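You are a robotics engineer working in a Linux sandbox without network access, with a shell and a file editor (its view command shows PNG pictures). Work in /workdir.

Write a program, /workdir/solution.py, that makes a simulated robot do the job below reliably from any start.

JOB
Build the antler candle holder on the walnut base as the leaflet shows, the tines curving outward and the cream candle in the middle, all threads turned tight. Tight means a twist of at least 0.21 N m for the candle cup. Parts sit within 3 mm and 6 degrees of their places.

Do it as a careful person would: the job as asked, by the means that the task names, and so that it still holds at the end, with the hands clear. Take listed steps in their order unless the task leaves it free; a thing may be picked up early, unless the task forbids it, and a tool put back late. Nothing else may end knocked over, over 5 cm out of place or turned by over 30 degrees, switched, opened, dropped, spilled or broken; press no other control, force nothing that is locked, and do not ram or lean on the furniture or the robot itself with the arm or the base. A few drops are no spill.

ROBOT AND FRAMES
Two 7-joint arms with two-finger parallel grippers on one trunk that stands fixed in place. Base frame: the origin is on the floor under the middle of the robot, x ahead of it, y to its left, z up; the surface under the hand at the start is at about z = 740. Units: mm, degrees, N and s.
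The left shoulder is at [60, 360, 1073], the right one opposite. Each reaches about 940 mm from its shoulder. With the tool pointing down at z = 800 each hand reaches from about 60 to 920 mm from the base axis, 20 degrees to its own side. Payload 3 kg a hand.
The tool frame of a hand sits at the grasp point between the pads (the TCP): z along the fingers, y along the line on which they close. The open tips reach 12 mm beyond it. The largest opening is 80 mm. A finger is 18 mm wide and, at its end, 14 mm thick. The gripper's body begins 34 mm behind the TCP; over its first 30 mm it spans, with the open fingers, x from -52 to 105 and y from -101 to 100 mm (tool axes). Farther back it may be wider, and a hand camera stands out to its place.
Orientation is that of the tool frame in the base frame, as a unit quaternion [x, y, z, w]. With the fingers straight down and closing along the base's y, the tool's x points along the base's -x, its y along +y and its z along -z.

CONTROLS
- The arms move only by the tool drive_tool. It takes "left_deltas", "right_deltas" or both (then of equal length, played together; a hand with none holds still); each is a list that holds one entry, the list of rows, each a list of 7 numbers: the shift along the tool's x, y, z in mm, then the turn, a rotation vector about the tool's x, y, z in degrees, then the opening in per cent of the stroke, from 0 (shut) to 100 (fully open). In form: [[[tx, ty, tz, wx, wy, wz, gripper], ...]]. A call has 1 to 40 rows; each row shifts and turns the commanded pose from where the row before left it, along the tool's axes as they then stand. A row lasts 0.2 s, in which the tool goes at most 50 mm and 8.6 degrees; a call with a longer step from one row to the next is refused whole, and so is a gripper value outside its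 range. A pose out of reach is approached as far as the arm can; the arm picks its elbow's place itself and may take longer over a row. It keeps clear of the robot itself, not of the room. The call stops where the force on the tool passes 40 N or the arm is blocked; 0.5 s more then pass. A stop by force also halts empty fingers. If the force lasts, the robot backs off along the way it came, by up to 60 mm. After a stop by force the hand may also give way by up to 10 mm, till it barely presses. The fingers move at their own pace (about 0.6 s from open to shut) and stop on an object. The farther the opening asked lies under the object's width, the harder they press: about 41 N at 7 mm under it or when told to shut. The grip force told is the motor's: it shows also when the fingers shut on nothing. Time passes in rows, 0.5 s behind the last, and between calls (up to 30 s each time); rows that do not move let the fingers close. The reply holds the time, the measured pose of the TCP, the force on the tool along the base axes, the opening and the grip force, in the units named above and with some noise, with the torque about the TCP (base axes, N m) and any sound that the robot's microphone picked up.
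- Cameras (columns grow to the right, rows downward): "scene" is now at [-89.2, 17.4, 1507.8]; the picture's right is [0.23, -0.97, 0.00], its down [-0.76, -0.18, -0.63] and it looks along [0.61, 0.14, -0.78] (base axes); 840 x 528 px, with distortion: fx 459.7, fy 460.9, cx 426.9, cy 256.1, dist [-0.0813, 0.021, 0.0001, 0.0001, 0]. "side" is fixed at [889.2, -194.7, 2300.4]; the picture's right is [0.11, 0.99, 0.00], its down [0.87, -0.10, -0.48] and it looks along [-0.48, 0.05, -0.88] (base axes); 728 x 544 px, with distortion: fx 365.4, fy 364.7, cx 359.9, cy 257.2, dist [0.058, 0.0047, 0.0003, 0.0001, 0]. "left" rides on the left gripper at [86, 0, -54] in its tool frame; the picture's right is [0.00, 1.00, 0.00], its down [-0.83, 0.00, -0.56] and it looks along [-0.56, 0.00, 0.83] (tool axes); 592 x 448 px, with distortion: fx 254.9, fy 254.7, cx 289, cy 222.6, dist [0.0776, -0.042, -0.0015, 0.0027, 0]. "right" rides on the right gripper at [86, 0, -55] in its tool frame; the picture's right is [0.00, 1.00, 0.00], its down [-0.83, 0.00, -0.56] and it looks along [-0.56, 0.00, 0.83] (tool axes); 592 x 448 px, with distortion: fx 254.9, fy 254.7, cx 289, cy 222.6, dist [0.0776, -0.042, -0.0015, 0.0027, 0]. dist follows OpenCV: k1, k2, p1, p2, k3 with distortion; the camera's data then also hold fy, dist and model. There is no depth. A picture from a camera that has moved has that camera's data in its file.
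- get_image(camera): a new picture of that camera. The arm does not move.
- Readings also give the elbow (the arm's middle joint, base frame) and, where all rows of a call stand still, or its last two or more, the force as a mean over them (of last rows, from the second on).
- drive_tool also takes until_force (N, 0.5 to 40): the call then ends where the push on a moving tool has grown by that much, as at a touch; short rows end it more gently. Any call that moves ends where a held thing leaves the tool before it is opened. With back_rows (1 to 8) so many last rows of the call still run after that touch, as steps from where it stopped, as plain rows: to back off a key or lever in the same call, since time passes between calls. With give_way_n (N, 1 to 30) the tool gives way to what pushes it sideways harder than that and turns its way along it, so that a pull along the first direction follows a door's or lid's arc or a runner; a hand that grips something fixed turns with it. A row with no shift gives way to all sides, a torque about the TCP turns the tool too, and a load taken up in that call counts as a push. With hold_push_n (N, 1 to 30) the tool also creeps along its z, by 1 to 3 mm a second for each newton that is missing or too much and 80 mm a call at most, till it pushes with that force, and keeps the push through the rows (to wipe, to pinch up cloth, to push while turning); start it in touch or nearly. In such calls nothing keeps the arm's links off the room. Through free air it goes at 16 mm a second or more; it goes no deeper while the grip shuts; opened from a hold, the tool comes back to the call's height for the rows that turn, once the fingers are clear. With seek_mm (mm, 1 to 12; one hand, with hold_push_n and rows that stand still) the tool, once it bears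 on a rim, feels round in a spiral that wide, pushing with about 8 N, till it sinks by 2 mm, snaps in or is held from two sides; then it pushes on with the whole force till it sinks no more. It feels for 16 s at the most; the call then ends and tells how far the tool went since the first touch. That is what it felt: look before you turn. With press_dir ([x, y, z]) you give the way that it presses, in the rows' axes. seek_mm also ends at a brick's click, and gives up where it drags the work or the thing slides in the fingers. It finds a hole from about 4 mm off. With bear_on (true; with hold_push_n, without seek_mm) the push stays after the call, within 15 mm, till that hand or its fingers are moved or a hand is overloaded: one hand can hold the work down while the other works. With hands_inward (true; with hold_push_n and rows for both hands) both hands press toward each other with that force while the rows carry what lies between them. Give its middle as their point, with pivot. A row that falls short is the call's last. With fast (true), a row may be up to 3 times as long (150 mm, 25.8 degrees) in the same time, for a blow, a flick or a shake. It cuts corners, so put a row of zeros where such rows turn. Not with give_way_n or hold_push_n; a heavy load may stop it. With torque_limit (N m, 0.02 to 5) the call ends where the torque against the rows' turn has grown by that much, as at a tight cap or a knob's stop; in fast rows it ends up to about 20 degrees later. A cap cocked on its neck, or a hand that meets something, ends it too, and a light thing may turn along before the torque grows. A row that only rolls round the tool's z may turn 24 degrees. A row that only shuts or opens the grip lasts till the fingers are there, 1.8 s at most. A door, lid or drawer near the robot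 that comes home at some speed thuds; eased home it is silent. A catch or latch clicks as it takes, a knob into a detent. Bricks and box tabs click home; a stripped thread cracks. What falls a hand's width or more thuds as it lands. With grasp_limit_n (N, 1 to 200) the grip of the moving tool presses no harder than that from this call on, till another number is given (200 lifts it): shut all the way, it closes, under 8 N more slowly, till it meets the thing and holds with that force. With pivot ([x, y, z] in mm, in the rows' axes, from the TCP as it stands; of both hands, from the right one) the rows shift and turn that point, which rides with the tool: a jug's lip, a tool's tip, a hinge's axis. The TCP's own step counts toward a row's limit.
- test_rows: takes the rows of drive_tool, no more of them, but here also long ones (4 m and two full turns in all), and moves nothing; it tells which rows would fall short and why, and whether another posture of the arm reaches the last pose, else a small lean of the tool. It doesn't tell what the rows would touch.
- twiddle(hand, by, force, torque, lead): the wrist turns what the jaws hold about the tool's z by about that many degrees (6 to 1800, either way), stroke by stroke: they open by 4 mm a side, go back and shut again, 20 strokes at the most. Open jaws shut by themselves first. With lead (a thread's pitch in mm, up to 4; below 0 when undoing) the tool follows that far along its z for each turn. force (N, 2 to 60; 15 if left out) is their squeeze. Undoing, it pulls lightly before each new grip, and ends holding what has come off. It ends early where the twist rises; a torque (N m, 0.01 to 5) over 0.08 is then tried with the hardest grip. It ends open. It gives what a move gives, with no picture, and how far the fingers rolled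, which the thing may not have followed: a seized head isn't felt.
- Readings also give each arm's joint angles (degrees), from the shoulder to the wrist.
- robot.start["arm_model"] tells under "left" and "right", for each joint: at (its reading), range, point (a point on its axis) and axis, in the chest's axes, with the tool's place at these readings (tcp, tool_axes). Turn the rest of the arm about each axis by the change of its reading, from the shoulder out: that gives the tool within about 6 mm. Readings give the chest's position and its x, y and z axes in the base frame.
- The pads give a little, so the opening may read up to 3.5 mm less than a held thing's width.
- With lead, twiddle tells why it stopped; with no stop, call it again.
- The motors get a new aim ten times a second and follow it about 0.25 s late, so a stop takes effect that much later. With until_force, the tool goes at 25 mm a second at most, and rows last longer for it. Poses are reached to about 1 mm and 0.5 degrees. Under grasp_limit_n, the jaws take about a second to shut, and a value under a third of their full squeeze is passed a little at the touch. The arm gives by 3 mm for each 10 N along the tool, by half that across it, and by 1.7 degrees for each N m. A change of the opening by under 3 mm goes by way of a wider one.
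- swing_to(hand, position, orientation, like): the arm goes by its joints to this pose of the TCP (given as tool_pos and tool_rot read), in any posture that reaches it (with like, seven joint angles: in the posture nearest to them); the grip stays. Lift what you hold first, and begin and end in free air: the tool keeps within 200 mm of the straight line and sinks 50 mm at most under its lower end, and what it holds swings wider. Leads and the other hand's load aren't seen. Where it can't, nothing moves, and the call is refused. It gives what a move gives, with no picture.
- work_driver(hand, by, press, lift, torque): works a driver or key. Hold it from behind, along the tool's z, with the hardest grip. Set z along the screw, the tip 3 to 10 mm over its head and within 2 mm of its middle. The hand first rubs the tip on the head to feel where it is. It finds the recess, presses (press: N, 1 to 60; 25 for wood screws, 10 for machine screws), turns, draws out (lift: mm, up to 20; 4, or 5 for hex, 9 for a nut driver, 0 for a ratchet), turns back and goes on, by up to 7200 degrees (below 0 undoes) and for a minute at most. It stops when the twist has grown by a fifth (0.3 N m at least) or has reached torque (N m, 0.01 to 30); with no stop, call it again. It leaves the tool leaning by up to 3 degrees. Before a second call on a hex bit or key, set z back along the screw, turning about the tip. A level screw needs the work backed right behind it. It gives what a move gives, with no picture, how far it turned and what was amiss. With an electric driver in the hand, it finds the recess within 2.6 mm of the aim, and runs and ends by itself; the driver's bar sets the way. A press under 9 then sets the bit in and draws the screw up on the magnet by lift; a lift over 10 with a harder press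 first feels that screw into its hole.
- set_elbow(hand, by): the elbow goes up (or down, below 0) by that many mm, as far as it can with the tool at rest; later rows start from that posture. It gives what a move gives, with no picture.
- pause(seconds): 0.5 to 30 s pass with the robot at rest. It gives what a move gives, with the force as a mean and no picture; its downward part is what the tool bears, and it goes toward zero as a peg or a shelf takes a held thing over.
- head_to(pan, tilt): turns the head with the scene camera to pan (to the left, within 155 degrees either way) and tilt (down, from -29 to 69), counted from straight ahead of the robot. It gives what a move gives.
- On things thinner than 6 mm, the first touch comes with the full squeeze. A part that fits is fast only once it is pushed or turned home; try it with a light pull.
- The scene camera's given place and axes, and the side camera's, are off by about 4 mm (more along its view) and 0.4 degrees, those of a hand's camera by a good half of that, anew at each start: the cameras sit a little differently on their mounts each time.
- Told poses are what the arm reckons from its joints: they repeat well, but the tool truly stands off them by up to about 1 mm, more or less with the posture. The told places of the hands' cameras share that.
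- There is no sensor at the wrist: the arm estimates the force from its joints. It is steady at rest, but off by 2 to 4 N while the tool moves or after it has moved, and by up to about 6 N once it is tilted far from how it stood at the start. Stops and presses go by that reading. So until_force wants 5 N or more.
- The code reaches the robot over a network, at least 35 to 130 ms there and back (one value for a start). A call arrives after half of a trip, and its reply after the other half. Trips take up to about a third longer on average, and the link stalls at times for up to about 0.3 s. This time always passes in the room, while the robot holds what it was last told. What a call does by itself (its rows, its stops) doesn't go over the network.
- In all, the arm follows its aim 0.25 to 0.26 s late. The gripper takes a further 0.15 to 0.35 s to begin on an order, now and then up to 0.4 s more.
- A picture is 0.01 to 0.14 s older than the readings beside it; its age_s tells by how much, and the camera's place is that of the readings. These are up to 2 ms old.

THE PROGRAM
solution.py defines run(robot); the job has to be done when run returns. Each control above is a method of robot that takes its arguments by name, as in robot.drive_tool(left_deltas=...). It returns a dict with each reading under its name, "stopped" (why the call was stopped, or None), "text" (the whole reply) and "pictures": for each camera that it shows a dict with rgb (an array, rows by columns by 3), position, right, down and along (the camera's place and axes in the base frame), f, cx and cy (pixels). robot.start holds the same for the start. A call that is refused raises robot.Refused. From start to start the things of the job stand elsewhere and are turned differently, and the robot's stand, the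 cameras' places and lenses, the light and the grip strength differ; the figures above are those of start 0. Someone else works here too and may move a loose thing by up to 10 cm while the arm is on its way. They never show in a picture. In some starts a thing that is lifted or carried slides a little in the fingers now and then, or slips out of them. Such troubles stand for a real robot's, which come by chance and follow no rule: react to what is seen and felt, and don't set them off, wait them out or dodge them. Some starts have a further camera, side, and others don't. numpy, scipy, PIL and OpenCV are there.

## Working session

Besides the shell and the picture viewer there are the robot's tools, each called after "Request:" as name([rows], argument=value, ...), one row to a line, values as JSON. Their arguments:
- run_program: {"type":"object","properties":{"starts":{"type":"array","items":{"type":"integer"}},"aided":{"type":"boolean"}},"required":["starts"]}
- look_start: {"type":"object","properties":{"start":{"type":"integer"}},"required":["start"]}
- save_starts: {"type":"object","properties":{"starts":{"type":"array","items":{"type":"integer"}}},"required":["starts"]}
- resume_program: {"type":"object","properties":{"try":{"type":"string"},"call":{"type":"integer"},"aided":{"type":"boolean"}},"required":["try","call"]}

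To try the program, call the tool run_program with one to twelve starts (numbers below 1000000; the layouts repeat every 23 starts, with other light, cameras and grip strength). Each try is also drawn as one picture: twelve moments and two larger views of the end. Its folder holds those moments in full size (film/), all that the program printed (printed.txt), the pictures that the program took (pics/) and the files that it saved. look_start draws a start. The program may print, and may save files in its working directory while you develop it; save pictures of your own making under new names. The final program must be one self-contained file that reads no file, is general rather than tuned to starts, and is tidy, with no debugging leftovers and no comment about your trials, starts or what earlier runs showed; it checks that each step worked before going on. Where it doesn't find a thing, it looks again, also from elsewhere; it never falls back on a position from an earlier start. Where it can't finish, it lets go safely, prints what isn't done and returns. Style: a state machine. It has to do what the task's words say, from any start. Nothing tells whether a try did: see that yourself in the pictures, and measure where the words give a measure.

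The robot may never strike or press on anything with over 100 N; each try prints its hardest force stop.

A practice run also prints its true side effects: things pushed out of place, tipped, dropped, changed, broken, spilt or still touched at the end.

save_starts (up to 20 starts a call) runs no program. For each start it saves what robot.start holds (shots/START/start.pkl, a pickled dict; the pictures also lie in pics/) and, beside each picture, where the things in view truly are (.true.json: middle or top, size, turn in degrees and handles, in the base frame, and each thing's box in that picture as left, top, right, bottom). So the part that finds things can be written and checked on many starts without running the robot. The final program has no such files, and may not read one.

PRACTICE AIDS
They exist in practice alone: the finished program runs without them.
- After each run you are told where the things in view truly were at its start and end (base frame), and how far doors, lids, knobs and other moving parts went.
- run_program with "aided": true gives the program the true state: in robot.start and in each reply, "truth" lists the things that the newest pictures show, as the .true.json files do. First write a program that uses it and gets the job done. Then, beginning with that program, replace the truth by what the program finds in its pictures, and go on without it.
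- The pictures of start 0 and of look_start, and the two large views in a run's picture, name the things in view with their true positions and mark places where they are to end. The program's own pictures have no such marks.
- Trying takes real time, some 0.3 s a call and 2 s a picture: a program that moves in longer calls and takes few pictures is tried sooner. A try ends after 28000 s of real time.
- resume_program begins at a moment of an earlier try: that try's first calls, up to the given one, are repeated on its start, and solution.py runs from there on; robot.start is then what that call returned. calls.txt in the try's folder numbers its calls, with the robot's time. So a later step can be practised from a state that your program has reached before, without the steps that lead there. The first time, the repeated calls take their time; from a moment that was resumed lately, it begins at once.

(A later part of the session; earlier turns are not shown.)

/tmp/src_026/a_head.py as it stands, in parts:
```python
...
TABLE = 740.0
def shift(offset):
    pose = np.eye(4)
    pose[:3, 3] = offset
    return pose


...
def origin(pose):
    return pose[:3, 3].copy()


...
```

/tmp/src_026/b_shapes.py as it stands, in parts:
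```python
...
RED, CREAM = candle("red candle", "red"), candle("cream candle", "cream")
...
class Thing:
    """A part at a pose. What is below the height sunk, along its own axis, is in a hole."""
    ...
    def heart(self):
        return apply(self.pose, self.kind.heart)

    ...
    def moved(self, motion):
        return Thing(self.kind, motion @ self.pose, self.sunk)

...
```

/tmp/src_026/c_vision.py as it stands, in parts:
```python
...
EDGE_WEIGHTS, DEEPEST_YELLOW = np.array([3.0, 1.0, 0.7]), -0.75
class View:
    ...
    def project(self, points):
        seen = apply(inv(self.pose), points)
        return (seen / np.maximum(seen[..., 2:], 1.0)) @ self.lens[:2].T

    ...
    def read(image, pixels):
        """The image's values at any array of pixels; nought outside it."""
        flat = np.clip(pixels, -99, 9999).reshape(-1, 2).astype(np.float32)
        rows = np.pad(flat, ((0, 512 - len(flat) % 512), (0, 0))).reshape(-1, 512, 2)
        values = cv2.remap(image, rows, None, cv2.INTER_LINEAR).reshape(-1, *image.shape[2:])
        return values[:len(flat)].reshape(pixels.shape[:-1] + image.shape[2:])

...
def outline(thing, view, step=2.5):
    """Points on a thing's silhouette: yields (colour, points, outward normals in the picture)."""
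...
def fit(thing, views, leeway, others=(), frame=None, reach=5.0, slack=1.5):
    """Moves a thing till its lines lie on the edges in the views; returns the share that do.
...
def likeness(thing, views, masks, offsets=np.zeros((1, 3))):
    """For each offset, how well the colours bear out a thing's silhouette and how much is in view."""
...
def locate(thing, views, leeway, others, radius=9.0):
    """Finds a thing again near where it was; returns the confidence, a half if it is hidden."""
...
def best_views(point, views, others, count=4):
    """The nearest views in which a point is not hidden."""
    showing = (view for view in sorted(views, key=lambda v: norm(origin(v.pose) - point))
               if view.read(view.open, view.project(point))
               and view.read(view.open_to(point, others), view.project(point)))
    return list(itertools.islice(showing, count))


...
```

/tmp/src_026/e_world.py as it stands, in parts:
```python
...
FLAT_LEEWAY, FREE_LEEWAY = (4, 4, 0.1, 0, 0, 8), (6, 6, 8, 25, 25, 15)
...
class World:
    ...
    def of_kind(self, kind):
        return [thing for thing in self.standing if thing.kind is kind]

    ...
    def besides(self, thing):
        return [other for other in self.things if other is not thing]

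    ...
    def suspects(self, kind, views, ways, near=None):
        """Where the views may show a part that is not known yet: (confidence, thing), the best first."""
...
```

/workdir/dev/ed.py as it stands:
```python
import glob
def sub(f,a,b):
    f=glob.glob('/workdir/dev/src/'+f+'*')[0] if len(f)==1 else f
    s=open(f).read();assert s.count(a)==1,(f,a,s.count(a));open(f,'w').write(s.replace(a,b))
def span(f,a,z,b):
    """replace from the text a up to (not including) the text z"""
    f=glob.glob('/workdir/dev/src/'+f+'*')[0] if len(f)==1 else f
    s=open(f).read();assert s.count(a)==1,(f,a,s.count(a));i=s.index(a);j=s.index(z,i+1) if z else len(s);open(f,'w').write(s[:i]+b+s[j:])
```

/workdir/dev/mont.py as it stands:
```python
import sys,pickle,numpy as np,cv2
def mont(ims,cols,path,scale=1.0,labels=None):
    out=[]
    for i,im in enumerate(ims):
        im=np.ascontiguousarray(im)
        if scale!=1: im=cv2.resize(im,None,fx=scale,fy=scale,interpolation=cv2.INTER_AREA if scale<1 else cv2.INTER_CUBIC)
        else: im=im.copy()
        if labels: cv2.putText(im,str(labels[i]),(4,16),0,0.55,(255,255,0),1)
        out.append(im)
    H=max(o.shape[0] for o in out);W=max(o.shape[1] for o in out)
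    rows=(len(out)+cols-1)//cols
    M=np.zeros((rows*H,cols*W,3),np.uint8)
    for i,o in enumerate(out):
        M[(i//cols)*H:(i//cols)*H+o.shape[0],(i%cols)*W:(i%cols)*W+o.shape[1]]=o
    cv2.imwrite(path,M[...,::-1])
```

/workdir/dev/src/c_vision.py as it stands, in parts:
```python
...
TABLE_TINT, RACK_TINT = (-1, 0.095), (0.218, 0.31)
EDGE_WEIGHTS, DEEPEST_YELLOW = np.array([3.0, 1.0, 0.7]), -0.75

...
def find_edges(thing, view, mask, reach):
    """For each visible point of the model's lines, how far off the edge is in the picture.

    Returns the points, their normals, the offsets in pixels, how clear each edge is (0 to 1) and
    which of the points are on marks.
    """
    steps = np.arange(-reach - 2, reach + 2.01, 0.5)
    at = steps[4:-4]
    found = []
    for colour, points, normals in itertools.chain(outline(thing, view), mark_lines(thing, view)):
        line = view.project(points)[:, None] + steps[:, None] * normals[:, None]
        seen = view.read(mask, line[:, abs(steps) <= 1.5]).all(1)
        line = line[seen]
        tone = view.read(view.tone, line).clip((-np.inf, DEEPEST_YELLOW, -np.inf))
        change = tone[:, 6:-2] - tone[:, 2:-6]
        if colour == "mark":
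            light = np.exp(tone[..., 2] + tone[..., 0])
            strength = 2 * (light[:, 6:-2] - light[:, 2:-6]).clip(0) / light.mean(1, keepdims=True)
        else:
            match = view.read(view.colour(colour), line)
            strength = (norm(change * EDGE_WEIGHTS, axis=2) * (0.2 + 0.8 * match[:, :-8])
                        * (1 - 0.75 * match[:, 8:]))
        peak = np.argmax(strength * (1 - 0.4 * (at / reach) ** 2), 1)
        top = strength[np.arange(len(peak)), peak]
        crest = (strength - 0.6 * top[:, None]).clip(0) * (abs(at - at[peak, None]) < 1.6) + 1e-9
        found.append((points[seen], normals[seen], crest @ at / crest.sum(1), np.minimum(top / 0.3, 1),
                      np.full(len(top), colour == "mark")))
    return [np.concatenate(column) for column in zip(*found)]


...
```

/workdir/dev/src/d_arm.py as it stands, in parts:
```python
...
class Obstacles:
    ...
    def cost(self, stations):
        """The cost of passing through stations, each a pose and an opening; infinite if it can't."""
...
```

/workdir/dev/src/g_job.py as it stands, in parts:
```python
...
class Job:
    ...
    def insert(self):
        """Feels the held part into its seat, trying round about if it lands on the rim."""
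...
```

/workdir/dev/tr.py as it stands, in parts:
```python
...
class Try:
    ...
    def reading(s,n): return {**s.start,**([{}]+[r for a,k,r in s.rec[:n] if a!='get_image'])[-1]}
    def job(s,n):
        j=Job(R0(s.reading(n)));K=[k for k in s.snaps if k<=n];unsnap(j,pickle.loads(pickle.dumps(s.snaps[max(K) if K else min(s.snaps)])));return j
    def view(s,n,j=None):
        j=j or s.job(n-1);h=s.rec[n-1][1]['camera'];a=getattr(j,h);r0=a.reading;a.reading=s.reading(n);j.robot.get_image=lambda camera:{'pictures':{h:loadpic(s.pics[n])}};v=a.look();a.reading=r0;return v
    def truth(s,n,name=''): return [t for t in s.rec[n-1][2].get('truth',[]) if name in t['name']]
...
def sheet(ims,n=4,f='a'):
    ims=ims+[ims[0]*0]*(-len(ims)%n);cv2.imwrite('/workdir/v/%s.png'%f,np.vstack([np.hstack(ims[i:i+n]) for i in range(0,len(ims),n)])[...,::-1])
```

```bash
cd /workdir/dev; cat > w2.py <<'E'
from tr import *
T=Try('027_start40')
ims=[]
def crop(v,t,h=70,z=3,draw=True):
    u=v.project(t.heart).round().astype(int)
    im=np.pad((v.rgb*1.5).clip(0,255).astype(np.uint8),((200,200),(200,200),(0,0)))
    c=cv2.resize(im[u[1]+200-h:u[1]+200+h,u[0]+200-h:u[0]+200+h],(420,420));z=210/h
    if draw:
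      for _,p,_ in outline(t,v,5):
        for q in (v.project(p)-u+h+.5)*z: cv2.circle(c,tuple(int(x) for x in q),1,(0,255,255),-1)
    return c
j=T.job(568);
for n in (564,):
    v=T.view(n);j=T.job(560);t=j.world.of_kind(RED)[-1];print(locate(t,[v],FLAT_LEEWAY,[]));ims.append(crop(v,t,110))
for n in (575,578,587,588,597):
    v=T.view(n);c=[x for x in T.truth(n,'candle') if x['centre'][1]<100][0]['centre'];print(c)
    t=Thing(RED,shift((c[0],c[1],TABLE)));print(n,fit(t,[v],FLAT_LEEWAY,[]),likeness(t,[v],[v.open])[0],t.heart);ims.append(crop(v,t,80 if n<580 else 35))
sheet(ims,3)
E
python w2.py
```

```text
0.9586776859504132
[481.0, 20.0, 778.0]
575 0.43661971830985913 [0.8] [479.69  19.68 784.99]
[481.0, 20.0, 778.0]
578 0.7008672714542566 [0.9] [479.19  20.4  784.97]
[481.0, 20.0, 778.0]
587 0.40775068228536043 [0.6] [481.46  20.43 785.  ]
[481.0, 20.0, 778.0]
588 0.4230769230769231 [0.88] [482.15  21.62 785.  ]
[481.0, 20.0, 778.0]
597 0.6206896551724138 [0.68] [481.62  20.21 785.  ]
```

View /workdir/v/a.png

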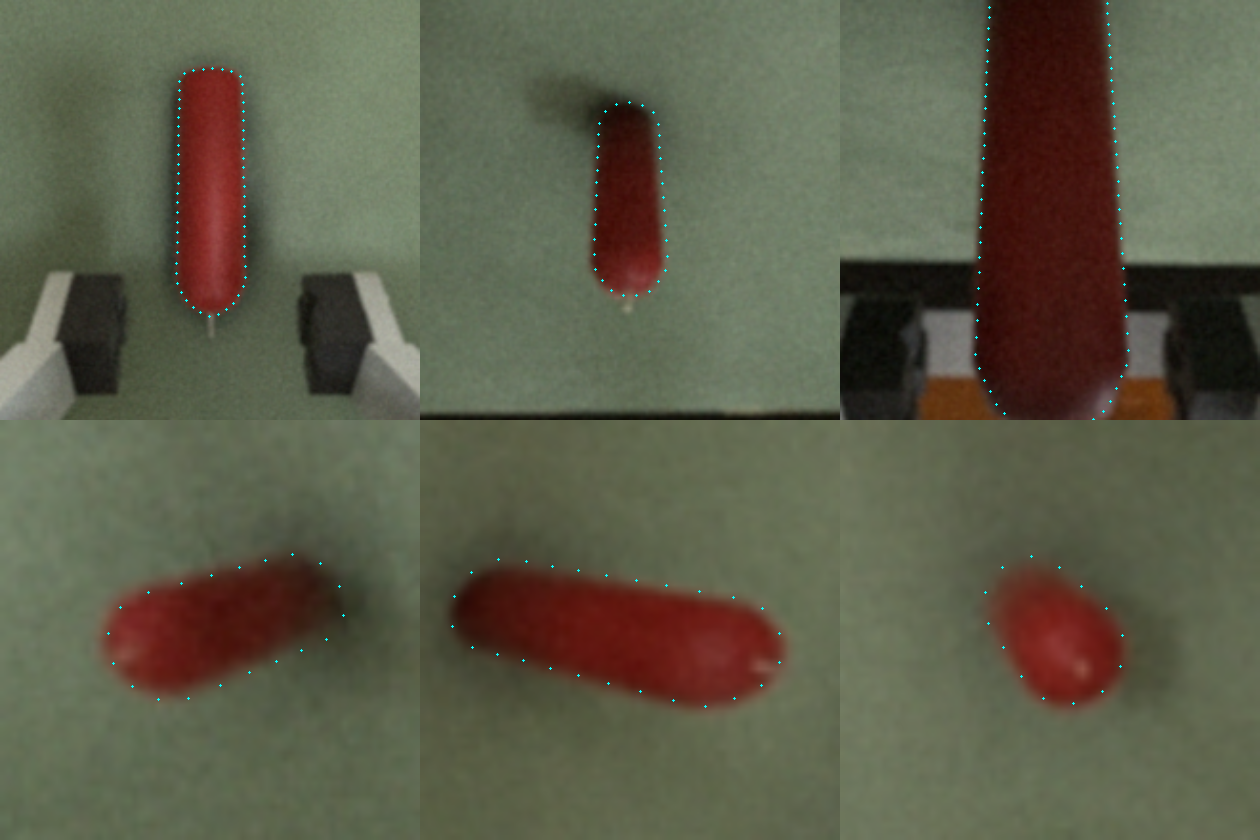

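```bash
cd /workdir/dev; cat core.py | head -20; cat > /tmp/e.py <<'E'
import sys;sys.path.insert(0,'/workdir/dev')
from ed import *
sub('c','EDGE_WEIGHTS, DEEPEST_YELLOW = np.array([3.0, 1.0, 0.7]), -0.75','EDGE_WEIGHTS, DEEPEST_YELLOW, DEEPEST_RED = np.array([3.0, 1.0, 0.7]), -0.75, 0.75')
sub('c','.clip((-np.inf, DEEPEST_YELLOW, -np.inf))','.clip((-np.inf, DEEPEST_YELLOW, -np.inf), (DEEPEST_RED, np.inf, np.inf))')
E
python /tmp/e.py; cat > w2.py <<'E'
from tr import *
T=Try('027_start40')
VV={n:T.view(n) for n in (575,578,587,588,597,564)}
j=T.job(599);w=j.world
V=[T.view(n,j) for n in sorted(T.pics) if 582<n<=599]
w.standing=[t for t in w.standing if t.kind is not RED]
for d in (9,0.9,0.75,0.65,0.55):
  core.DEEPEST_RED=d;fit.__globals__['DEEPEST_RED']=d;o=[]
  for n,v in VV.items():
    t=Thing(RED,shift((481,20,TABLE))) if n!=564 else T.job(560).world.of_kind(RED)[-1];o.append(round(fit(t,[v],FLAT_LEEWAY,[]),2))
  print(d,np.array(o),[(round(float(c),2),t.heart.round()) for c,t in w.suspects(RED,V,fallen_rests)[:4]])
  print('   single',[(round(float(c),2),t.heart.round()) for c,t in w.suspects(RED,[VV[575]],fallen_rests,np.array([481,20,780]))[:3]])
E
python w2.py
```

```text
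# loads the program's sources for offline work
import sys,glob,pickle,json,time;sys.path.insert(0,'/workdir/dev')
for _f in sorted(glob.glob('/workdir/dev/src/*.py')): exec(compile(open(_f).read(),_f,'exec'))
from geo import loadpic,start,truth,gain
from mont import mont
np.set_printoptions(suppress=True,precision=2,linewidth=170)
def table_tone0(views):
    t=np.vstack([v.read(v.tone,px)[v.read(v.open,px)>0] for v in views for px in [v.project(grid(np.arange(300,820,8.),np.arange(-300,500,8.),TABLE))]])[:,:2]
    m=np.median(t[t[:,0]<np.percentile(t[:,0],30)],0)
    for i in range(5): m=np.median(t[norm(t-m,axis=1)<.08],0)
    return m
def prep(pics,s,h,widths=None,calpics=None):
    d=start(s);v0=View(d['pictures'][h]);bias=origin(v0.pose@inv(CAMERA_MOUNT))-d[h+'_tool_pos']
    V=[View(p) for p in pics];C=[View(p) for p in calpics] if calpics else V[:8]
    e=mount_error(C,80);m=table_tone0(C)
    for i,v in enumerate(V):
        v.tool=shift(-bias)@v.pose@inv(CAMERA_MOUNT);v.pose=v.tool@shift(e)@CAMERA_MOUNT
        v.open=v.open_past([apply(v.tool,p) for p in hand_pieces(widths[i] if widths else 80)]);v.tone[...,:2]-=m
    return V
def survey_views(s,run='006'):
9 [0.44 0.7  0.41 0.42 0.62 0.92] [(0.8, array([788., 419., 790.])), (0.64, array([ 739., -471.,  785.])), (0.57, array([482.,  21., 785.])), (0.57, array([ 706., -392.,  751.]))]
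   single [(0.67, array([453.,  20., 751.])), (0.63, array([478.,  20., 785.])), (0.62, array([433.,  21., 751.]))]
0.9 [0.42 0.71 0.43 0.77 0.66 0.96] [(0.93, array([788., 419., 790.])), (0.64, array([482.,  21., 785.])), (0.63, array([ 739., -471.,  785.])), (0.57, array([ 706., -392.,  751.]))]
   single [(0.67, array([433.,  19., 751.])), (0.65, array([478.,  20., 785.])), (0.62, array([453.,  20., 751.]))]
0.75 [0.48 0.73 0.59 0.88 0.69 0.98] [(0.95, array([788., 419., 790.])), (0.69, array([482.,  21., 785.])), (0.64, array([ 739., -472.,  785.])), (0.57, array([ 706., -392.,  751.]))]
   single [(0.75, array([478.,  21., 785.])), (0.66, array([433.,  18., 751.])), (0.62, array([453.,  20., 751.]))]
0.65 [0.69 0.73 0.64 0.94 0.72 0.92] [(0.96, array([789., 419., 790.])), (0.73, array([483.,  21., 785.])), (0.64, array([ 738., -472.,  785.])), (0.56, array([788., 419., 811.]))]
   single [(0.79, array([478.,  21., 785.])), (0.66, array([433.,  18., 751.])), (0.63, array([453.,  20., 751.]))]
0.55 [0.79 0.75 0.68 0.98 0.86 0.74] [(0.94, array([789., 419., 790.])), (0.75, array([483.,  21., 785.])), (0.64, array([ 738., -472.,  785.])), (0.55, array([ 706., -391.,  751.]))]
   single [(0.83, array([479.,  21., 785.])), (0.64, array([434.,  17., 751.])), (0.62, array([453.,  19., 751.]))]
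```

```bash
cd /workdir/dev; sed -i 's/-0.75, 0.75$/-0.75, 0.65/' src/c_vision.py; cat > w3.py <<'E'
from tr import *
import collections
R=collections.defaultdict(list)
for f in sorted(glob.glob('/workdir/runs/025_start*')+glob.glob('/workdir/runs/027_start*'))[int(sys.argv[1])::2]:
  if not os.path.isdir(f):continue
  T=Try(os.path.basename(f));b=sorted(T.snaps)[1] if sorted(T.snaps)[0]<5 else sorted(T.snaps)[0]
  j=T.job(b);w=j.world;N=[n for n in sorted(T.pics) if n<=b][1:]
  V=[T.view(n,j) for n in N];tr=[t for n in N for t in T.truth(n)]
  for t in w.standing:
    o=w.besides(t);near=best_views(t.heart,V,o);r=[]
    if not near or not tr:continue
    for d in (9,0.65):
      fit.__globals__['DEEPEST_RED']=d;u=t.moved(np.eye(4));r+=[fit(u,near,FLAT_LEEWAY,o),min(norm(origin(u.pose)[:2]-x['centre'][:2]) for x in tr if 'centre' in x)]
    R[t.kind.name].append(r)
for k,r in R.items():r=np.array(r);print(k,len(r),'mean',r.mean(0),'min',r.min(0)[::2],'max err',r.max(0)[1::2],'worst change',(r[:,2]-r[:,0]).min().round(2))
E
python w3.py 0 > /tmp/o0 2>&1 & python w3.py 1; wait; cat /tmp/o0
```

```text
base 11 mean [0.91 1.73 0.93 1.72] min [0.84 0.87] max err [2.82 2.81] worst change 0.0
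rack 11 mean [ 0.74 39.3   0.74 39.3 ] min [0.68 0.68] max err [117.56 117.56] worst change -0.0
red candle 22 mean [0.74 1.6  0.93 1.31] min [0.57 0.8 ] max err [3.63 2.82] worst change 0.06
cream candle 11 mean [0.75 1.68 0.75 1.68] min [0.66 0.66] max err [2.94 2.94] worst change 0.0
pan 33 mean [0.96 1.34 0.96 1.34] min [0.87 0.88] max err [2.28 2.28] worst change -0.0
cup 33 mean [ 0.79 69.99  0.78 70.  ] min [0.69 0.67] max err [179.11 179.32] worst change -0.03
sleeve 33 mean [0.89 1.47 0.89 1.47] min [0.79 0.79] max err [2.81 2.81] worst change -0.0
crown 11 mean [0.68 1.56 0.68 1.56] min [0.6 0.6] max err [2.4 2.4] worst change 0.0
tine 44 mean [ 0.8  28.24  0.8  28.24] min [0.57 0.57] max err [33.11 33.11] worst change 0.0
base 11 mean [0.92 1.26 0.93 1.26] min [0.87 0.89] max err [3.34 3.34] worst change 0.0
rack 11 mean [ 0.71 32.17  0.71 32.17] min [0.64 0.64] max err [33.21 33.21] worst change -0.0
red candle 22 mean [0.74 1.47 0.94 1.32] min [0.54 0.82] max err [2.7  3.34] worst change 0.02
cream candle 11 mean [0.72 1.51 0.72 1.51] min [0.6 0.6] max err [2.86 2.86] worst change 0.0
pan 33 mean [0.95 1.28 0.95 1.28] min [0.9 0.9] max err [3.21 3.21] worst change -0.01
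cup 33 mean [ 0.78 66.08  0.77 66.09] min [0.67 0.67] max err [162.27 162.28] worst change -0.05
sleeve 33 mean [0.87 1.51 0.87 1.51] min [0.73 0.73] max err [3.31 3.31] worst change 0.0
crown 11 mean [0.69 1.4  0.69 1.4 ] min [0.63 0.63] max err [3.45 3.45] worst change 0.0
tine 44 mean [ 0.8  29.22  0.8  29.22] min [0.6 0.6] max err [32.67 32.67] worst change -0.0
```

```bash
cd /workdir; grep -n "does not find" runs/027_start127/log.txt; n=$(grep -n "does not find" runs/027_start127/log.txt | head -1 | cut -d: -f1); sed -n $((n-135)),$((n-60))p runs/027_start127/log.txt | cut -c1-175; cat runs/026_start129/printed.txt | head -20
```

```text
781:!! Setback('the tine does not find its seat')
456 l swi 0 t 772.6 p [ 410.1 -126.6  835.1] F [ 0  0 -1] Tz -0.08 w 16.6 43 q 44 30 8 114 14 39 70 ey 192
457 l dri 5 t 774.9 p [ 488.8 -127.8  835. ] F [-1  0 -2] Tz -0.1 w 16.6 43 q 41 37 6 101 13 46 67 ey 186
458 l dri 27 until_for=6.0 t 780.8 p [ 489.1 -127.4  755.3] F [-2  1  0] Tz -0.18 w 16.6 43 q 41 46 6 98 13 39 65 ey 166
459 l dri 1 t 781.8 p [ 489.1 -127.3  755.2] F [-1  0 -2] Tz -0.17 w 34.6 0 q 41 46 6 98 13 39 65 ey 166
460 l dri 5 t 783.4 p [ 492.4 -125.9  809.8] F [-2  2 -1] Tz -0.48 w 34.6 0 q 41 40 6 100 13 44 66 ey 180
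461 l dri 5 t 785.0 p [ 499.5 -120.2  871.5] F [ 0  2 -2] Tz -0.31 w 34.6 0 q 39 34 7 100 14 50 65 ey 200
462 l dri 1 t 786.5 p [ 499.5 -120.4  872.3] F [-2 -1 -1] Tz -0.37 w 80.0 0 q 38 34 7 100 14 51 65 ey 200
463 pic left
== choose left 7 tine call 463 real 1587
    chose tine [ 503.8 -118.7  748. ] right HAND_OVER lean 0 open 34  skew -5 h 11
== pick left 7 tine call 463 real 1588
464 l swi 0 t 789.9 p [ 439.7  373.  1000.4] F [-1  0  1] Tz -0.17 w 80.0 0 q 1 -24 -3 154 -2 50 -1 ey 365
465 r dri 1 t 791.2 p [ 389.9 -520.2 1019.5] F [-1  1 -1] Tz -0.01 w 34.4 0 q -22 -29 -4 155 -2 53 -24 ey -336
466 r swi 0 t 793.5 p [ 493.1 -125.9  808.7] F [-1  0 -1] Tz 0.02 w 34.4 0 q 19 20 8 138 -8 22 3 ey -288
467 pic right
    locate tine 0.95 at [ 500.2 -121.9  748.1] moved [-3.6 -3.2  0. ] turn [ 0. -0. -2.]
468 r dri 4 t 795.0 p [ 489.3 -129.4  797.1] F [-1  1  0] Tz 0.05 w 34.4 0 q 20 22 8 139 -8 20 5 ey -286
469 r dri 9 until_for=9.0 t 797.4 p [ 488.8 -129.6  753.9] F [-1  1  0] Tz 0.03 w 34.4 0 q 21 28 5 137 -10 15 6 ey -272
470 r dri 1 grasp_lim=200 t 798.6 p [ 489.6 -129.6  754.3] F [-1  1 -1] Tz -0.09 w 16.6 43 q 21 29 5 137 -10 15 6 ey -272
471 r dri 5 t 800.1 p [ 489.6 -129.6  809.3] F [-1  1 -3] Tz -0.16 w 16.6 43 q 19 20 8 139 -7 22 4 ey -289
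== hand_over left 7 tine call 471 real 1608
472 r swi 0 t 804.9 p [ 639.9 -110.   930. ] F [ 2  0 -1] Tz -0.04 w 16.6 43 q 10 23 5 114 61 49 -120 ey -317
473 r dri 5 t 806.4 p [639.9 -40.  930.2] F [ 3  0 -1] Tz 0.13 w 16.6 43 q 15 26 8 110 62 44 -115 ey -295
474 l swi 0 t 810.4 p [620.1  34.3 987.6] F [-2  0  2] Tz 0.13 w 80.0 0 q 22 15 4 119 78 36 -132 ey 294
475 pic left
476 l swi 0 t 813.7 p [620.   34.4 987.4] F [-1  0  0] Tz -0.08 w 80.0 0 q 23 15 2 119 78 36 -41 ey 292
477 pic left
    best tine #0 0.36 moved [0.7 0.6 1.4] turn [-1.2  1.4 -1.4]
478 l dri 1 t 816.0 p [620.1  34.4 987.5] F [-1  1  0] Tz -0.04 w 27.2 0 q 23 15 2 119 78 36 -41 ey 292
479 l dri 4 t 817.5 p [626.1  25.1 978.9] F [-2  0  1] Tz -0.03 w 27.2 0 q 23 18 3 116 78 38 -41 ey 288
480 l dri 9 until_for=9.0 t 819.9 p [633.1  -6.  953. ] F [-2  1  0] Tz 0.09 w 27.2 0 q 24 24 4 112 81 36 -42 ey 272
481 l dri 1 grasp_lim=200 t 821.0 p [632.8  -5.3 953. ] F [0 2 1] Tz 0.01 w 12.0 43 q 24 24 4 112 81 36 -42 ey 272
482 r dri 1 t 822.2 p [639.8 -40.5 930.1] F [ 2  2 -2] Tz 0.18 w 40.6 0 q 15 26 8 110 62 44 -116 ey -295
483 r dri 5 t 823.9 p [640.2 -89.7 979.7] F [ 1  2 -2] Tz -0.19 w 40.6 0 q 11 19 6 113 58 50 -114 ey -317
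== mount left 7 tine call 483 real 1655
484 r swi 0 t 826.9 p [ 309.6 -520.2 1019.5] F [ 0  0 -1] Tz -0.02 w 40.6 0 q -27 -45 -6 166 -5 59 -28 ey -295
485 r dri 5 t 828.5 p [ 390.6 -520.4 1019.7] F [-2  0 -1] Tz 0.1 w 40.6 0 q -22 -28 -3 155 -2 53 -24 ey -335
486 l swi 0 t 833.1 p [638.4  37.6 953. ] F [ 1  1 -1] Tz -0.16 w 11.4 43 q 22 35 6 84 5 75 -150 ey 257
487 l dri 5 t 834.7 p [638.7  37.4 872.6] F [-1  0  0] Tz -0.08 w 11.4 43 q 24 41 4 86 6 67 -151 ey 246
488 pic left
    best tine #0 0.51 moved [-0.6  0.7 -1.2] turn [ 0.1  0.  -0. ]
    fit base 0.91 at [594.2 104.8 778. ] moved [-0.7  0.2  0. ] turn [-0. -0. -0.]
== insert left 7 tine call 488 real 1676
489 l dri 5 until_for=7.0 t 836.4 p [638.1  37.9 853.7] F [-1  0  0] Tz -0.08 w 11.4 43 q 24 42 4 86 6 65 -152 ey 244
490 l dri 2 t 837.4 p [638.   37.9 852.5] F [-1  0 -1] Tz -0.23 w 11.4 43 q 24 43 4 86 6 65 -152 ey 244
491 l dri 18 until_for=6.0 t 838.8 p [638.6  38.  852. ] F [-2 -1  0] Tz -0.12 w 11.4 43 q 24 43 4 86 6 65 -152 ey 244 stopped in row 4 (left hand): the force on the tool chan
492 l dri 2 t 839.7 p [637.7  37.6 855.8] F [-2  3 -2] Tz -0.38 w 11.4 43 q 24 42 4 86 6 65 -152 ey 245
493 l dri 2 t 840.8 p [638.9  39.6 855.6] F [-2  0 -1] Tz -0.21 w 11.4 43 q 23 42 4 86 6 66 -152 ey 245
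494 l dri 18 until_for=6.0 t 842.6 p [639.9  39.4 851.9] F [-2  1  0] Tz -0.06 w 11.3 43 q 23 43 5 86 6 65 -152 ey 245 stopped in row 6 (left hand): the force on the tool chan
495 l dri 2 t 843.6 p [638.7  39.6 855.7] F [ 0  0 -2] Tz -0.18 w 11.3 43 q 23 42 5 86 6 66 -152 ey 246
496 l dri 2 t 844.5 p [641.1  38.6 855.6] F [-2  1 -2] Tz -0.27 w 11.3 44 q 23 43 5 85 6 66 -152 ey 245
497 l dri 2 t 845.5 p [641.4  37.1 855.5] F [-2  1 -1] Tz -0.11 w 11.3 44 q 23 43 5 85 6 66 -152 ey 245
498 l dri 18 until_for=6.0 t 847.4 p [642.   37.7 850.4] F [0 0 0] Tz -0.21 w 11.3 43 q 23 44 5 85 5 66 -152 ey 244 stopped in row 7 (left hand): the force on the tool changed
499 l dri 2 t 848.3 p [640.8  37.4 854.2] F [-1  0 -2] Tz -0.44 w 11.3 43 q 23 43 5 85 5 66 -152 ey 245
500 l dri 2 t 849.3 p [637.3  37.4 856.3] F [ 1 -1  0] Tz -0.23 w 11.3 43 q 23 42 5 86 5 65 -151 ey 246
501 l dri 18 until_for=6.0 t 851.2 p [638.   37.3 851.6] F [0 1 0] Tz -0.04 w 11.3 43 q 23 43 5 86 5 65 -151 ey 245 stopped in row 7 (left hand): the force on the tool changed
502 l dri 2 t 852.2 p [636.8  37.6 855.4] F [-1  2 -2] Tz -0.24 w 11.3 43 q 23 42 5 86 5 65 -151 ey 246
503 l dri 2 t 853.1 p [641.   39.4 855.5] F [-1 -1 -1] Tz -0.17 w 11.3 43 q 23 43 5 86 5 65 -151 ey 246
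504 l dri 18 until_for=6.0 t 855.2 p [641.2  38.9 851.2] F [0 0 1] Tz -0.27 w 11.3 44 q 23 43 5 86 5 65 -151 ey 246 stopped in row 8 (left hand): the force on the tool changed
505 l dri 2 t 856.2 p [640.7  40.  855.2] F [-2 -1 -2] Tz -0.32 w 11.3 43 q 23 43 5 86 5 65 -151 ey 247
506 l dri 2 t 857.2 p [637.2  39.2 855.2] F [0 2 0] Tz -0.14 w 11.3 42 q 23 42 5 87 5 65 -151 ey 247
507 l dri 18 until_for=6.0 t 859.1 p [637.5  38.7 851.6] F [-2  1 -2] Tz -0.07 w 11.3 43 q 23 43 6 86 5 65 -151 ey 247 stopped in row 7 (left hand): the force on the tool chan
508 l dri 2 t 860.1 p [637.   38.9 854.9] F [-1  0 -2] Tz -0.22 w 11.3 43 q 23 42 6 87 5 65 -151 ey 248
509 l dri 2 t 861.0 p [639.3  36.3 855. ] F [-2  2 -2] Tz -0.07 w 11.3 43 q 23 43 6 86 5 66 -151 ey 246
510 l dri 18 until_for=6.0 t 862.9 p [639.4  36.2 851.2] F [-1  1 -1] Tz -0.09 w 11.3 43 q 23 43 6 86 5 65 -151 ey 246 stopped in row 7 (left hand): the force on the tool chan
511 l dri 2 t 863.9 p [639.1  36.3 854.8] F [ 0  0 -2] Tz -0.23 w 11.3 43 q 23 43 6 86 5 66 -151 ey 247
512 l dri 2 t 864.9 p [641.   36.3 855.9] F [-1 -1 -1] Tz -0.03 w 11.3 43 q 22 43 6 85 5 66 -151 ey 247
513 l dri 18 until_for=6.0 t 866.9 p [642.1  36.1 850.8] F [-1  1 -1] Tz -0.3 w 11.3 43 q 22 44 6 85 5 65 -151 ey 247 stopped in row 7 (left hand): the force on the tool chang
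514 l dri 2 t 867.8 p [640.7  36.4 854.5] F [-2  2 -1] Tz -0.23 w 11.3 43 q 22 43 6 86 5 65 -151 ey 247
515 l dri 2 t 868.8 p [637.2  35.3 855.4] F [-1  2  0] Tz -0.25 w 11.3 43 q 22 42 6 87 5 65 -151 ey 248
516 l dri 2 t 869.8 p [636.9  36.8 855.5] F [-2  0  0] Tz -0.32 w 11.3 43 q 22 42 6 87 5 65 -151 ey 248
517 l dri 18 until_for=6.0 t 871.8 p [637.7  36.4 850.9] F [-2  0  2] Tz -0.08 w 11.3 44 q 22 43 6 86 4 64 -151 ey 248 stopped in row 7 (left hand): the force on the tool chan
518 l dri 2 t 872.8 p [637.4  36.6 854.3] F [-3  0 -1] Tz -0.25 w 11.3 42 q 22 42 6 87 4 65 -151 ey 248
519 l dri 4 t 874.1 p [642.4  38.2 855. ] F [-2  0  1] Tz -0.26 w 11.3 43 q 22 43 6 85 4 66 -151 ey 248
520 l dri 2 t 875.1 p [642.6  38.4 855.1] F [-1  2 -3] Tz -0.21 w 11.3 43 q 22 43 6 85 4 66 -151 ey 248
521 l dri 18 until_for=6.0 t 877.2 p [643.9  38.4 850.6] F [-1  2 -1] Tz -0.23 w 11.3 43 q 22 44 6 85 4 66 -151 ey 248 stopped in row 8 (left hand): the force on the tool chan
PICK: the crown slipped out of the fingers
PICK: the crown slipped out of the fingers
PICK: the sleeve slipped out of the fingers
PICK: the cup slipped out of the fingers
INSERT: the tine does not find its seat
All done.
```

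```bash
cd /workdir; sed -n 150,300p dev/src/d_arm.py
```

```text
        return self.held.moved(self.pose)

    def forward(self, joints):
        """The tool's pose and the places of the elbow and the wrist at some joint angles."""
        model, motion, places = self.model, self.chest, []
        for change, point, axis in zip(joints - model["at"], model["point"], np.array(model["axis"])):
            places.append(apply(motion, point))
            motion = motion @ about(point, turn(change * axis))
        tool = shift(model["tcp"])
        tool[:3, :3] = np.transpose(model["tool_axes"])
        return motion @ tool, places[3], places[4]

    def joints_for(self, pose, elbow_limit, from_here=False):
        """Joint angles for a pose: near the present ones, or with the elbow up and right of a limit."""
        _, bend, roll, _, swivel, limbs = self.posture(pose)
        low, high = np.transpose(self.model["range"])
        pan = heading(limbs[4] - self.shoulder) * self.model["axis"][0][2]
        seed = self.joints if from_here else [pan, 30, 0, 100, 0, bend, self.roll_sign * roll]

        def misses(joints):
            tool, elbow, wrist = self.forward(joints)
            unwanted = joints - seed if from_here else np.r_[
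                0 if swivel else joints[2], wrist - limbs[4], 10 * max(0, elbow[1] - elbow_limit),
                10 * (joints - joints.clip(low + 12, high - 12))]
            return np.r_[((tool - pose)[:3] * (200, 200, 200, 1)).ravel(), 0.01 * unwanted]

        return least_squares(misses, seed, ftol=1e-4).x

    def swivelled(self, pose, swivel):
        """The posture at a pose with the elbow swung inward from straight up, by radians."""
        axis, ahead = pose[:3, 2], unit(origin(pose) - self.shoulder)
        leftward = unit(np.cross(Z, ahead))
        upward, inward = np.cross(axis, leftward), -np.sign(self.shoulder[1])
        up = np.cos(swivel) * Z + np.sin(swivel) * inward * leftward
        knuckle = origin(pose) - WRIST_BACK * axis
        for _ in range(3):
            rise = ahead @ upward
            aside = ahead + (np.hypot(rise, 0.38) - rise) * upward + 0.11 * inward * leftward
            aside = unit(aside - (aside @ axis) * axis)
            wrist = knuckle - WRIST_ASIDE * aside
            stretch, out = norm(wrist - self.shoulder), unit(wrist - self.shoulder)
            cosine = (stretch ** 2 + FOREARM ** 2 - UPPER_ARM ** 2) / (2 * stretch * FOREARM)
            dip = np.arccos(min(cosine, 1)) + np.radians(FOREARM_KINK)
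            ahead = np.cos(dip) * out - np.sin(dip) * unit(up - up @ out * out)
        roll, middle = -heading(-aside @ pose[:3, :3]), self.roll_range.mean()
        plate = wrist + 75 * inward * np.cross(aside, axis)
        limbs = np.array([knuckle + 40 * axis, knuckle, knuckle - 38 * axis, (wrist + knuckle) / 2,
                          wrist, plate, plate - 100 * ahead, wrist - 220 * ahead])
        return Posture(stretch, heading((ahead @ axis, ahead @ aside)), middle + wrap(roll - middle),
                       np.ptp(self.roll_range) / 2 - abs(wrap(roll - middle)), swivel, limbs)

    def posture(self, pose):
        """How the arm is likely to stand: elbow up, unless the wrist needs more room to roll."""
        posture = self.swivelled(pose, 0.0)
        for swivel in (0.25, 0.5, 0.75):
            if posture.spare_roll < LEAST_SPARE_ROLL:
                posture = max(posture, self.swivelled(pose, swivel), key=lambda p: p.spare_roll)
        return posture

    def strain(self, pose):
        """How awkward a pose is for the arm: nought if easy, infinite if out of reach."""
        stretch, bend, _, spare_roll, swivel, _ = self.posture(pose)
        if not (220 < stretch < LONGEST_STRETCH and 0 < bend < 150 and spare_roll > LEAST_SPARE_ROLL):
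            return np.inf
        return (0.15 * max(0, stretch - 665) + 0.02 * max(0, 32 - bend) ** 2
                + 0.15 * max(0, 45 - spare_roll) + 12 * swivel)

    def between(self, start, goal, step=45.0, step_angle=8.3):
        """Poses that ease from one to the other, rolling the way round that the wrist allows."""
        way = origin(goal) - origin(start)
        swing = tip_over(start[:3, 2], goal[:3, 2])
        change = self.posture(goal).roll - self.posture(start).roll
        roll = change + wrap(turn_of(inv(swing @ start) @ goal)[2] - change)
        rows = max(norm(way) / step, np.hypot(roll, norm(turn_of(swing))) / step_angle)
        count = int(np.ceil(rows)) + (3 if rows > 0.1 else 1)
        from_end = np.minimum(np.arange(count), np.arange(count)[::-1]) + 0.5
        pace = np.sin(np.minimum(from_end / 3, 1) * np.pi / 2) ** 2
        return [shift(s * way) @ about(origin(start), turn(s * turn_of(swing))) @ start @ turn(s * roll * Z)
                for s in np.cumsum(pace) / pace.sum()]

    def row(self, step=np.eye(4)):
        return [float(v) for v in (*origin(step), *turn_of(step), 100 * self.opening / OPEN)]

    def rows_through(self, path):
        """The rows that take the tool through a list of poses."""
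        poses = [self.aim]
        for goal in path:
            poses += self.between(poses[-1], goal)
        return [self.row(inv(a) @ b) for a, b in zip(poses, poses[1:])]

    def note_arrival(self, goal):
        """Keeps track of the commanded pose; tells whether the tool got to the goal, else eases off."""
        miss = inv(goal) @ self.pose
        off = max(norm(origin(miss)), 1.5 * norm(turn_of(miss)))
        share = 1.0 if off > 1.8 else 0.3
        self.aim = goal @ shift(share * origin(miss)) @ turn(share * turn_of(miss))
        self.way_out = None
        if off >= 6 and not self.reading["stopped"]:
            count = int(off / 10) + 2
            drive({self: [self.row(shift(2 * origin(miss) / count))] * count})
            self.aim = self.pose
        return off < 6

    def check_hold(self):
        if self.held and self.width < 2.5:
            name = self.held.kind.name
            self.let_go(self.held_width)
            raise Setback(f"the {name} slipped out of the fingers")

    def note_slide(self, drop):
        """Takes in that the held part hangs lower than was thought, having slid along the fingers."""
        self.held = self.held.moved(shift(drop / -self.pose[2, 2] * Z))

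    def go(self, *path):
        go_together({self: path})

    def swing(self, goal, joints, splits=2):
        """Goes to a pose by the joints, ending in a given posture. A way that is refused is halved."""
        try:
            self.reading = self.robot.swing_to(
                hand=self.name, position=origin(goal).tolist(), like=joints.tolist(),
                orientation=Rotation.from_matrix(goal[:3, :3]).as_quat().tolist())
        except self.robot.Refused:
            if not splits:
                return self.go(goal)
            halfway = (self.joints + joints) / 2
            self.swing(self.forward(halfway)[0], halfway, splits - 1)
            return self.swing(goal, joints, splits - 1)
        arrived = self.note_arrival(goal)
        self.check_hold()
        if self.reading["stopped"] or not arrived:
            raise Setback(self.reading["stopped"] or "an arm fell short of its goal")

    def settle(self, goal):
        """Goes to a pose and then takes out what is left of the error."""
        self.go(goal)
        miss = origin(goal) - origin(self.pose)
        if norm(miss[:2]) > 0.45:
            self.go(shift(0.6 * miss) @ self.aim)

    def feel(self, way, force=7.0, pace=4.0):
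        """Moves slowly along a vector till it meets something; returns how far it fell short."""
        if self.way_out is None:
            self.way_out = origin(self.aim)
        count = max(1, int(np.ceil(norm(way) / pace)))
        step = shift(way @ self.aim[:3, :3] / count)
        touched = drive({self: [self.row(step)] * count}, until_force=force)
        gone = (origin(self.pose) - origin(self.aim)) @ unit(way)
        self.aim = shift(gone * unit(way) if touched else way) @ self.aim
        self.check_hold()
        return norm(way) - gone
```

```bash
cd /workdir/dev; cat > w4.py <<'E'
from tr import *
T=Try('027_start127')
p=np.array(T.reading(488)['left_tool_pos'])
tt=[t for t in T.truth(488,'tine') if t['centre'][2]>820];print(tt,p)
print(T.truth(488,'base'))
last=[t for n in sorted(T.pics) if n>600 for t in T.truth(n,'tine') if abs(t['centre'][2]-809)<2 and norm(np.array(t['centre'][:2])-tt[0]['centre'][:2])<15];print(last[:1])
print([T.truth(n,'base') for n in sorted(T.pics) if n>600 and T.truth(n,'base')][3])
print(np.array([r['left_tool_pos'] for a,k,r in T.rec[489:580] if k.get('until_force')==6.0])-p*(1,1,0))
print(Rotation.from_quat(T.reading(488)['left_tool_rot']).as_matrix())
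E
python w4.py; cd ..; for f in runs/02[357]_start*/log.txt; do awk '/^== /{if(c)printf "%d ",c;c=0;on=($2=="insert"&&$5=="tine")} on&&/until_for=6.0/{c++}' $f; done | tr ' ' '\n' | sort -n | uniq -c | tr '\n' ';'
```

```text
[{'name': 'antler tine', 'centre': [636.0, 37.0, 847.0], 'size': [18.0, 41.0, 93.0], 'yaw': -85.0, 'tilt': 1, 'foot_top_z': [800.0, 894.0]}] [638.7  37.4 872.6]
[{'name': 'walnut base', 'centre': [596.0, 85.0, 797.0], 'size': [290.0, 95.0, 113.0], 'yaw': -86.0, 'tilt': 0, 'foot_top_z': [740.0, 853.0]}]
[{'name': 'antler tine', 'centre': [638.0, 38.0, 809.0], 'size': [18.0, 41.0, 93.0], 'yaw': -85.0, 'tilt': 0, 'foot_top_z': [762.0, 855.0]}]
[{'name': 'walnut base', 'centre': [596.0, 85.0, 797.0], 'size': [290.0, 95.0, 113.0], 'yaw': -86.0, 'tilt': 0, 'foot_top_z': [740.0, 853.0]}]
[[ -0.1   0.6 852. ]
 [  1.2   2.  851.9]
 [  3.3   0.3 850.4]
 [ -0.7  -0.1 851.6]
 [  2.5   1.5 851.2]
 [ -1.2   1.3 851.6]
 [  0.7  -1.2 851.2]
 [  3.4  -1.3 850.8]
 [ -1.   -1.  850.9]
 [  5.2   1.  850.6]
 [ -3.    0.2 850.6]
 [  4.5   2.5 850.3]
 [ -2.9   1.4 850.1]
 [  0.4   3.3 850. ]
 [  3.3   3.3 849.7]
 [ -1.9   3.2 849.2]
 [  5.7  -0.9 849.1]
 [ -3.1  -1.4 848.7]
 [  6.6   0.5 848.1]
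 [ -5.5  -1.3 847.5]
 [  1.2  -2.3 846.5]
 [  4.8   3.4 846.1]
 [ -3.3   3.3 845.5]
 [  6.7   2.7 844.7]
 [ -5.4   1.4 843.5]
 [  3.5  -2.6 843. ]
 [ -0.7  -2.9 841.9]]
[[ 0.96  0.08 -0.27]
 [ 0.07 -1.   -0.02]
 [-0.27 -0.   -0.96]]
     46 1;     19 2;      2 3;      2 4;      2 5;      1 9;      1 27;
```

```bash
cd /workdir/dev; cat > w5.py <<'E'
import numpy as np,itertools
from numpy.linalg import norm
P0=np.array(sorted(itertools.product((0,-2,2,-4,4,-6,6),(0,1.5,-1.5,3,-3)),key=lambda p:np.hypot(p[0]/1.8,p[1]-.4))[:27])
G=np.array(list(itertools.product(np.arange(-7,7.1,.25),np.arange(-4,4.1,.25))))
def sim(mode,cap,N=3000,nz=.55):
    r=np.random.default_rng(1);out=[]
    for i in range(N):
        s=1 if r.random()<.8 else 2.2
        h=r.normal(0,1,2)*(1.1,.7)*s;b=r.normal(0,.5,2);cost=np.hypot(G[:,0]/1.8,G[:,1])
        for k in range(27):
            p=P0[k] if mode is None else G[cost.argmin()]
            q=p+b+r.normal(0,nz,2)
            if norm(q-h)<cap:out.append(k+1);break
            if mode: cost=cost+mode[0]*np.exp(-(norm(G-q,axis=1)/mode[1])**2)
        else: out.append(28)
    out=np.array(out);return '%.2f first %.2f >10 %.3f fail %.4f'%(out.mean(),(out==1).mean(),(out>10).mean(),(out==28).mean())
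for cap in (1.2,1.55):
  for m in (None,(2,1.3),(3,1.3),(2,1.7),(3,1.7),(1.5,2),(5,1.3),(5,1.0)):print(cap,m,sim(m,cap))
E
python w5.py
```

```text
1.2 None 6.44 first 0.37 >10 0.162 fail 0.1060
1.2 (2, 1.3) 4.22 first 0.36 >10 0.090 fail 0.0193
1.2 (3, 1.3) 4.59 first 0.36 >10 0.104 fail 0.0360
1.2 (2, 1.7) 5.20 first 0.36 >10 0.135 fail 0.0527
1.2 (3, 1.7) 6.75 first 0.35 >10 0.199 fail 0.1077
1.2 (1.5, 2) 5.87 first 0.36 >10 0.158 fail 0.0800
1.2 (5, 1.3) 5.53 first 0.37 >10 0.143 fail 0.0767
1.2 (5, 1.0) 4.54 first 0.34 >10 0.104 fail 0.0277
1.55 None 3.36 first 0.51 >10 0.051 fail 0.0123
1.55 (2, 1.3) 2.69 first 0.50 >10 0.034 fail 0.0030
1.55 (3, 1.3) 2.60 first 0.52 >10 0.032 fail 0.0033
1.55 (2, 1.7) 2.64 first 0.51 >10 0.029 fail 0.0037
1.55 (3, 1.7) 2.88 first 0.53 >10 0.045 fail 0.0120
1.55 (1.5, 2) 2.92 first 0.52 >10 0.044 fail 0.0057
1.55 (5, 1.3) 2.74 first 0.51 >10 0.043 fail 0.0043
1.55 (5, 1.0) 2.75 first 0.51 >10 0.038 fail 0.0043
```

```bash
cd /workdir/dev; python - <<'E'
s=open('w5.py').read()
s=s.replace("/mode[1])**2)\n","/mode[1])**2)+mode[2]*np.exp(-(norm(G-p,axis=1)/mode[1])**2)\n").replace("b=r.normal(0,.5,2)","b=r.normal(0,B,2)").replace('N=3000','N=2000')
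s=s[:s.index('for cap in')]+'''
for cap,B in ((1.2,.5),(1.45,.5),(1.45,1.)):
  for m in (None,(2,1.3,0),(2,1.1,0),(2,1.1,.5),(1.5,1.2,.5),(2,1.2,.3),(1.5,1.1,.3)):print(cap,B,m,sim(m,cap))
'''
exec(s)
E
```

```text
1.2 0.5 None 6.30 first 0.37 >10 0.158 fail 0.1005
1.2 0.5 (2, 1.3, 0) 4.04 first 0.36 >10 0.078 fail 0.0190
1.2 0.5 (2, 1.1, 0) 4.14 first 0.35 >10 0.087 fail 0.0135
1.2 0.5 (2, 1.1, 0.5) 4.19 first 0.36 >10 0.087 fail 0.0185
1.2 0.5 (1.5, 1.2, 0.5) 4.13 first 0.37 >10 0.085 fail 0.0190
1.2 0.5 (2, 1.2, 0.3) 4.35 first 0.35 >10 0.095 fail 0.0220
1.2 0.5 (1.5, 1.1, 0.3) 4.05 first 0.38 >10 0.084 fail 0.0145
1.45 0.5 None 3.84 first 0.48 >10 0.070 fail 0.0220
1.45 0.5 (2, 1.3, 0) 2.91 first 0.48 >10 0.040 fail 0.0035
1.45 0.5 (2, 1.1, 0) 3.36 first 0.47 >10 0.061 fail 0.0125
1.45 0.5 (2, 1.1, 0.5) 2.96 first 0.47 >10 0.042 fail 0.0040
1.45 0.5 (1.5, 1.2, 0.5) 3.00 first 0.47 >10 0.042 fail 0.0030
1.45 0.5 (2, 1.2, 0.3) 2.98 first 0.48 >10 0.040 fail 0.0050
1.45 0.5 (1.5, 1.1, 0.3) 3.16 first 0.48 >10 0.056 fail 0.0080
1.45 1.0 None 4.92 first 0.37 >10 0.116 fail 0.0275
1.45 1.0 (2, 1.3, 0) 5.30 first 0.34 >10 0.138 fail 0.0355
1.45 1.0 (2, 1.1, 0) 5.69 first 0.36 >10 0.152 fail 0.0610
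1.45 1.0 (2, 1.1, 0.5) 4.53 first 0.36 >10 0.104 fail 0.0180
1.45 1.0 (1.5, 1.2, 0.5) 4.68 first 0.34 >10 0.106 fail 0.0190
1.45 1.0 (2, 1.2, 0.3) 4.57 first 0.35 >10 0.108 fail 0.0175
1.45 1.0 (1.5, 1.1, 0.3) 4.91 first 0.36 >10 0.129 fail 0.0275
```

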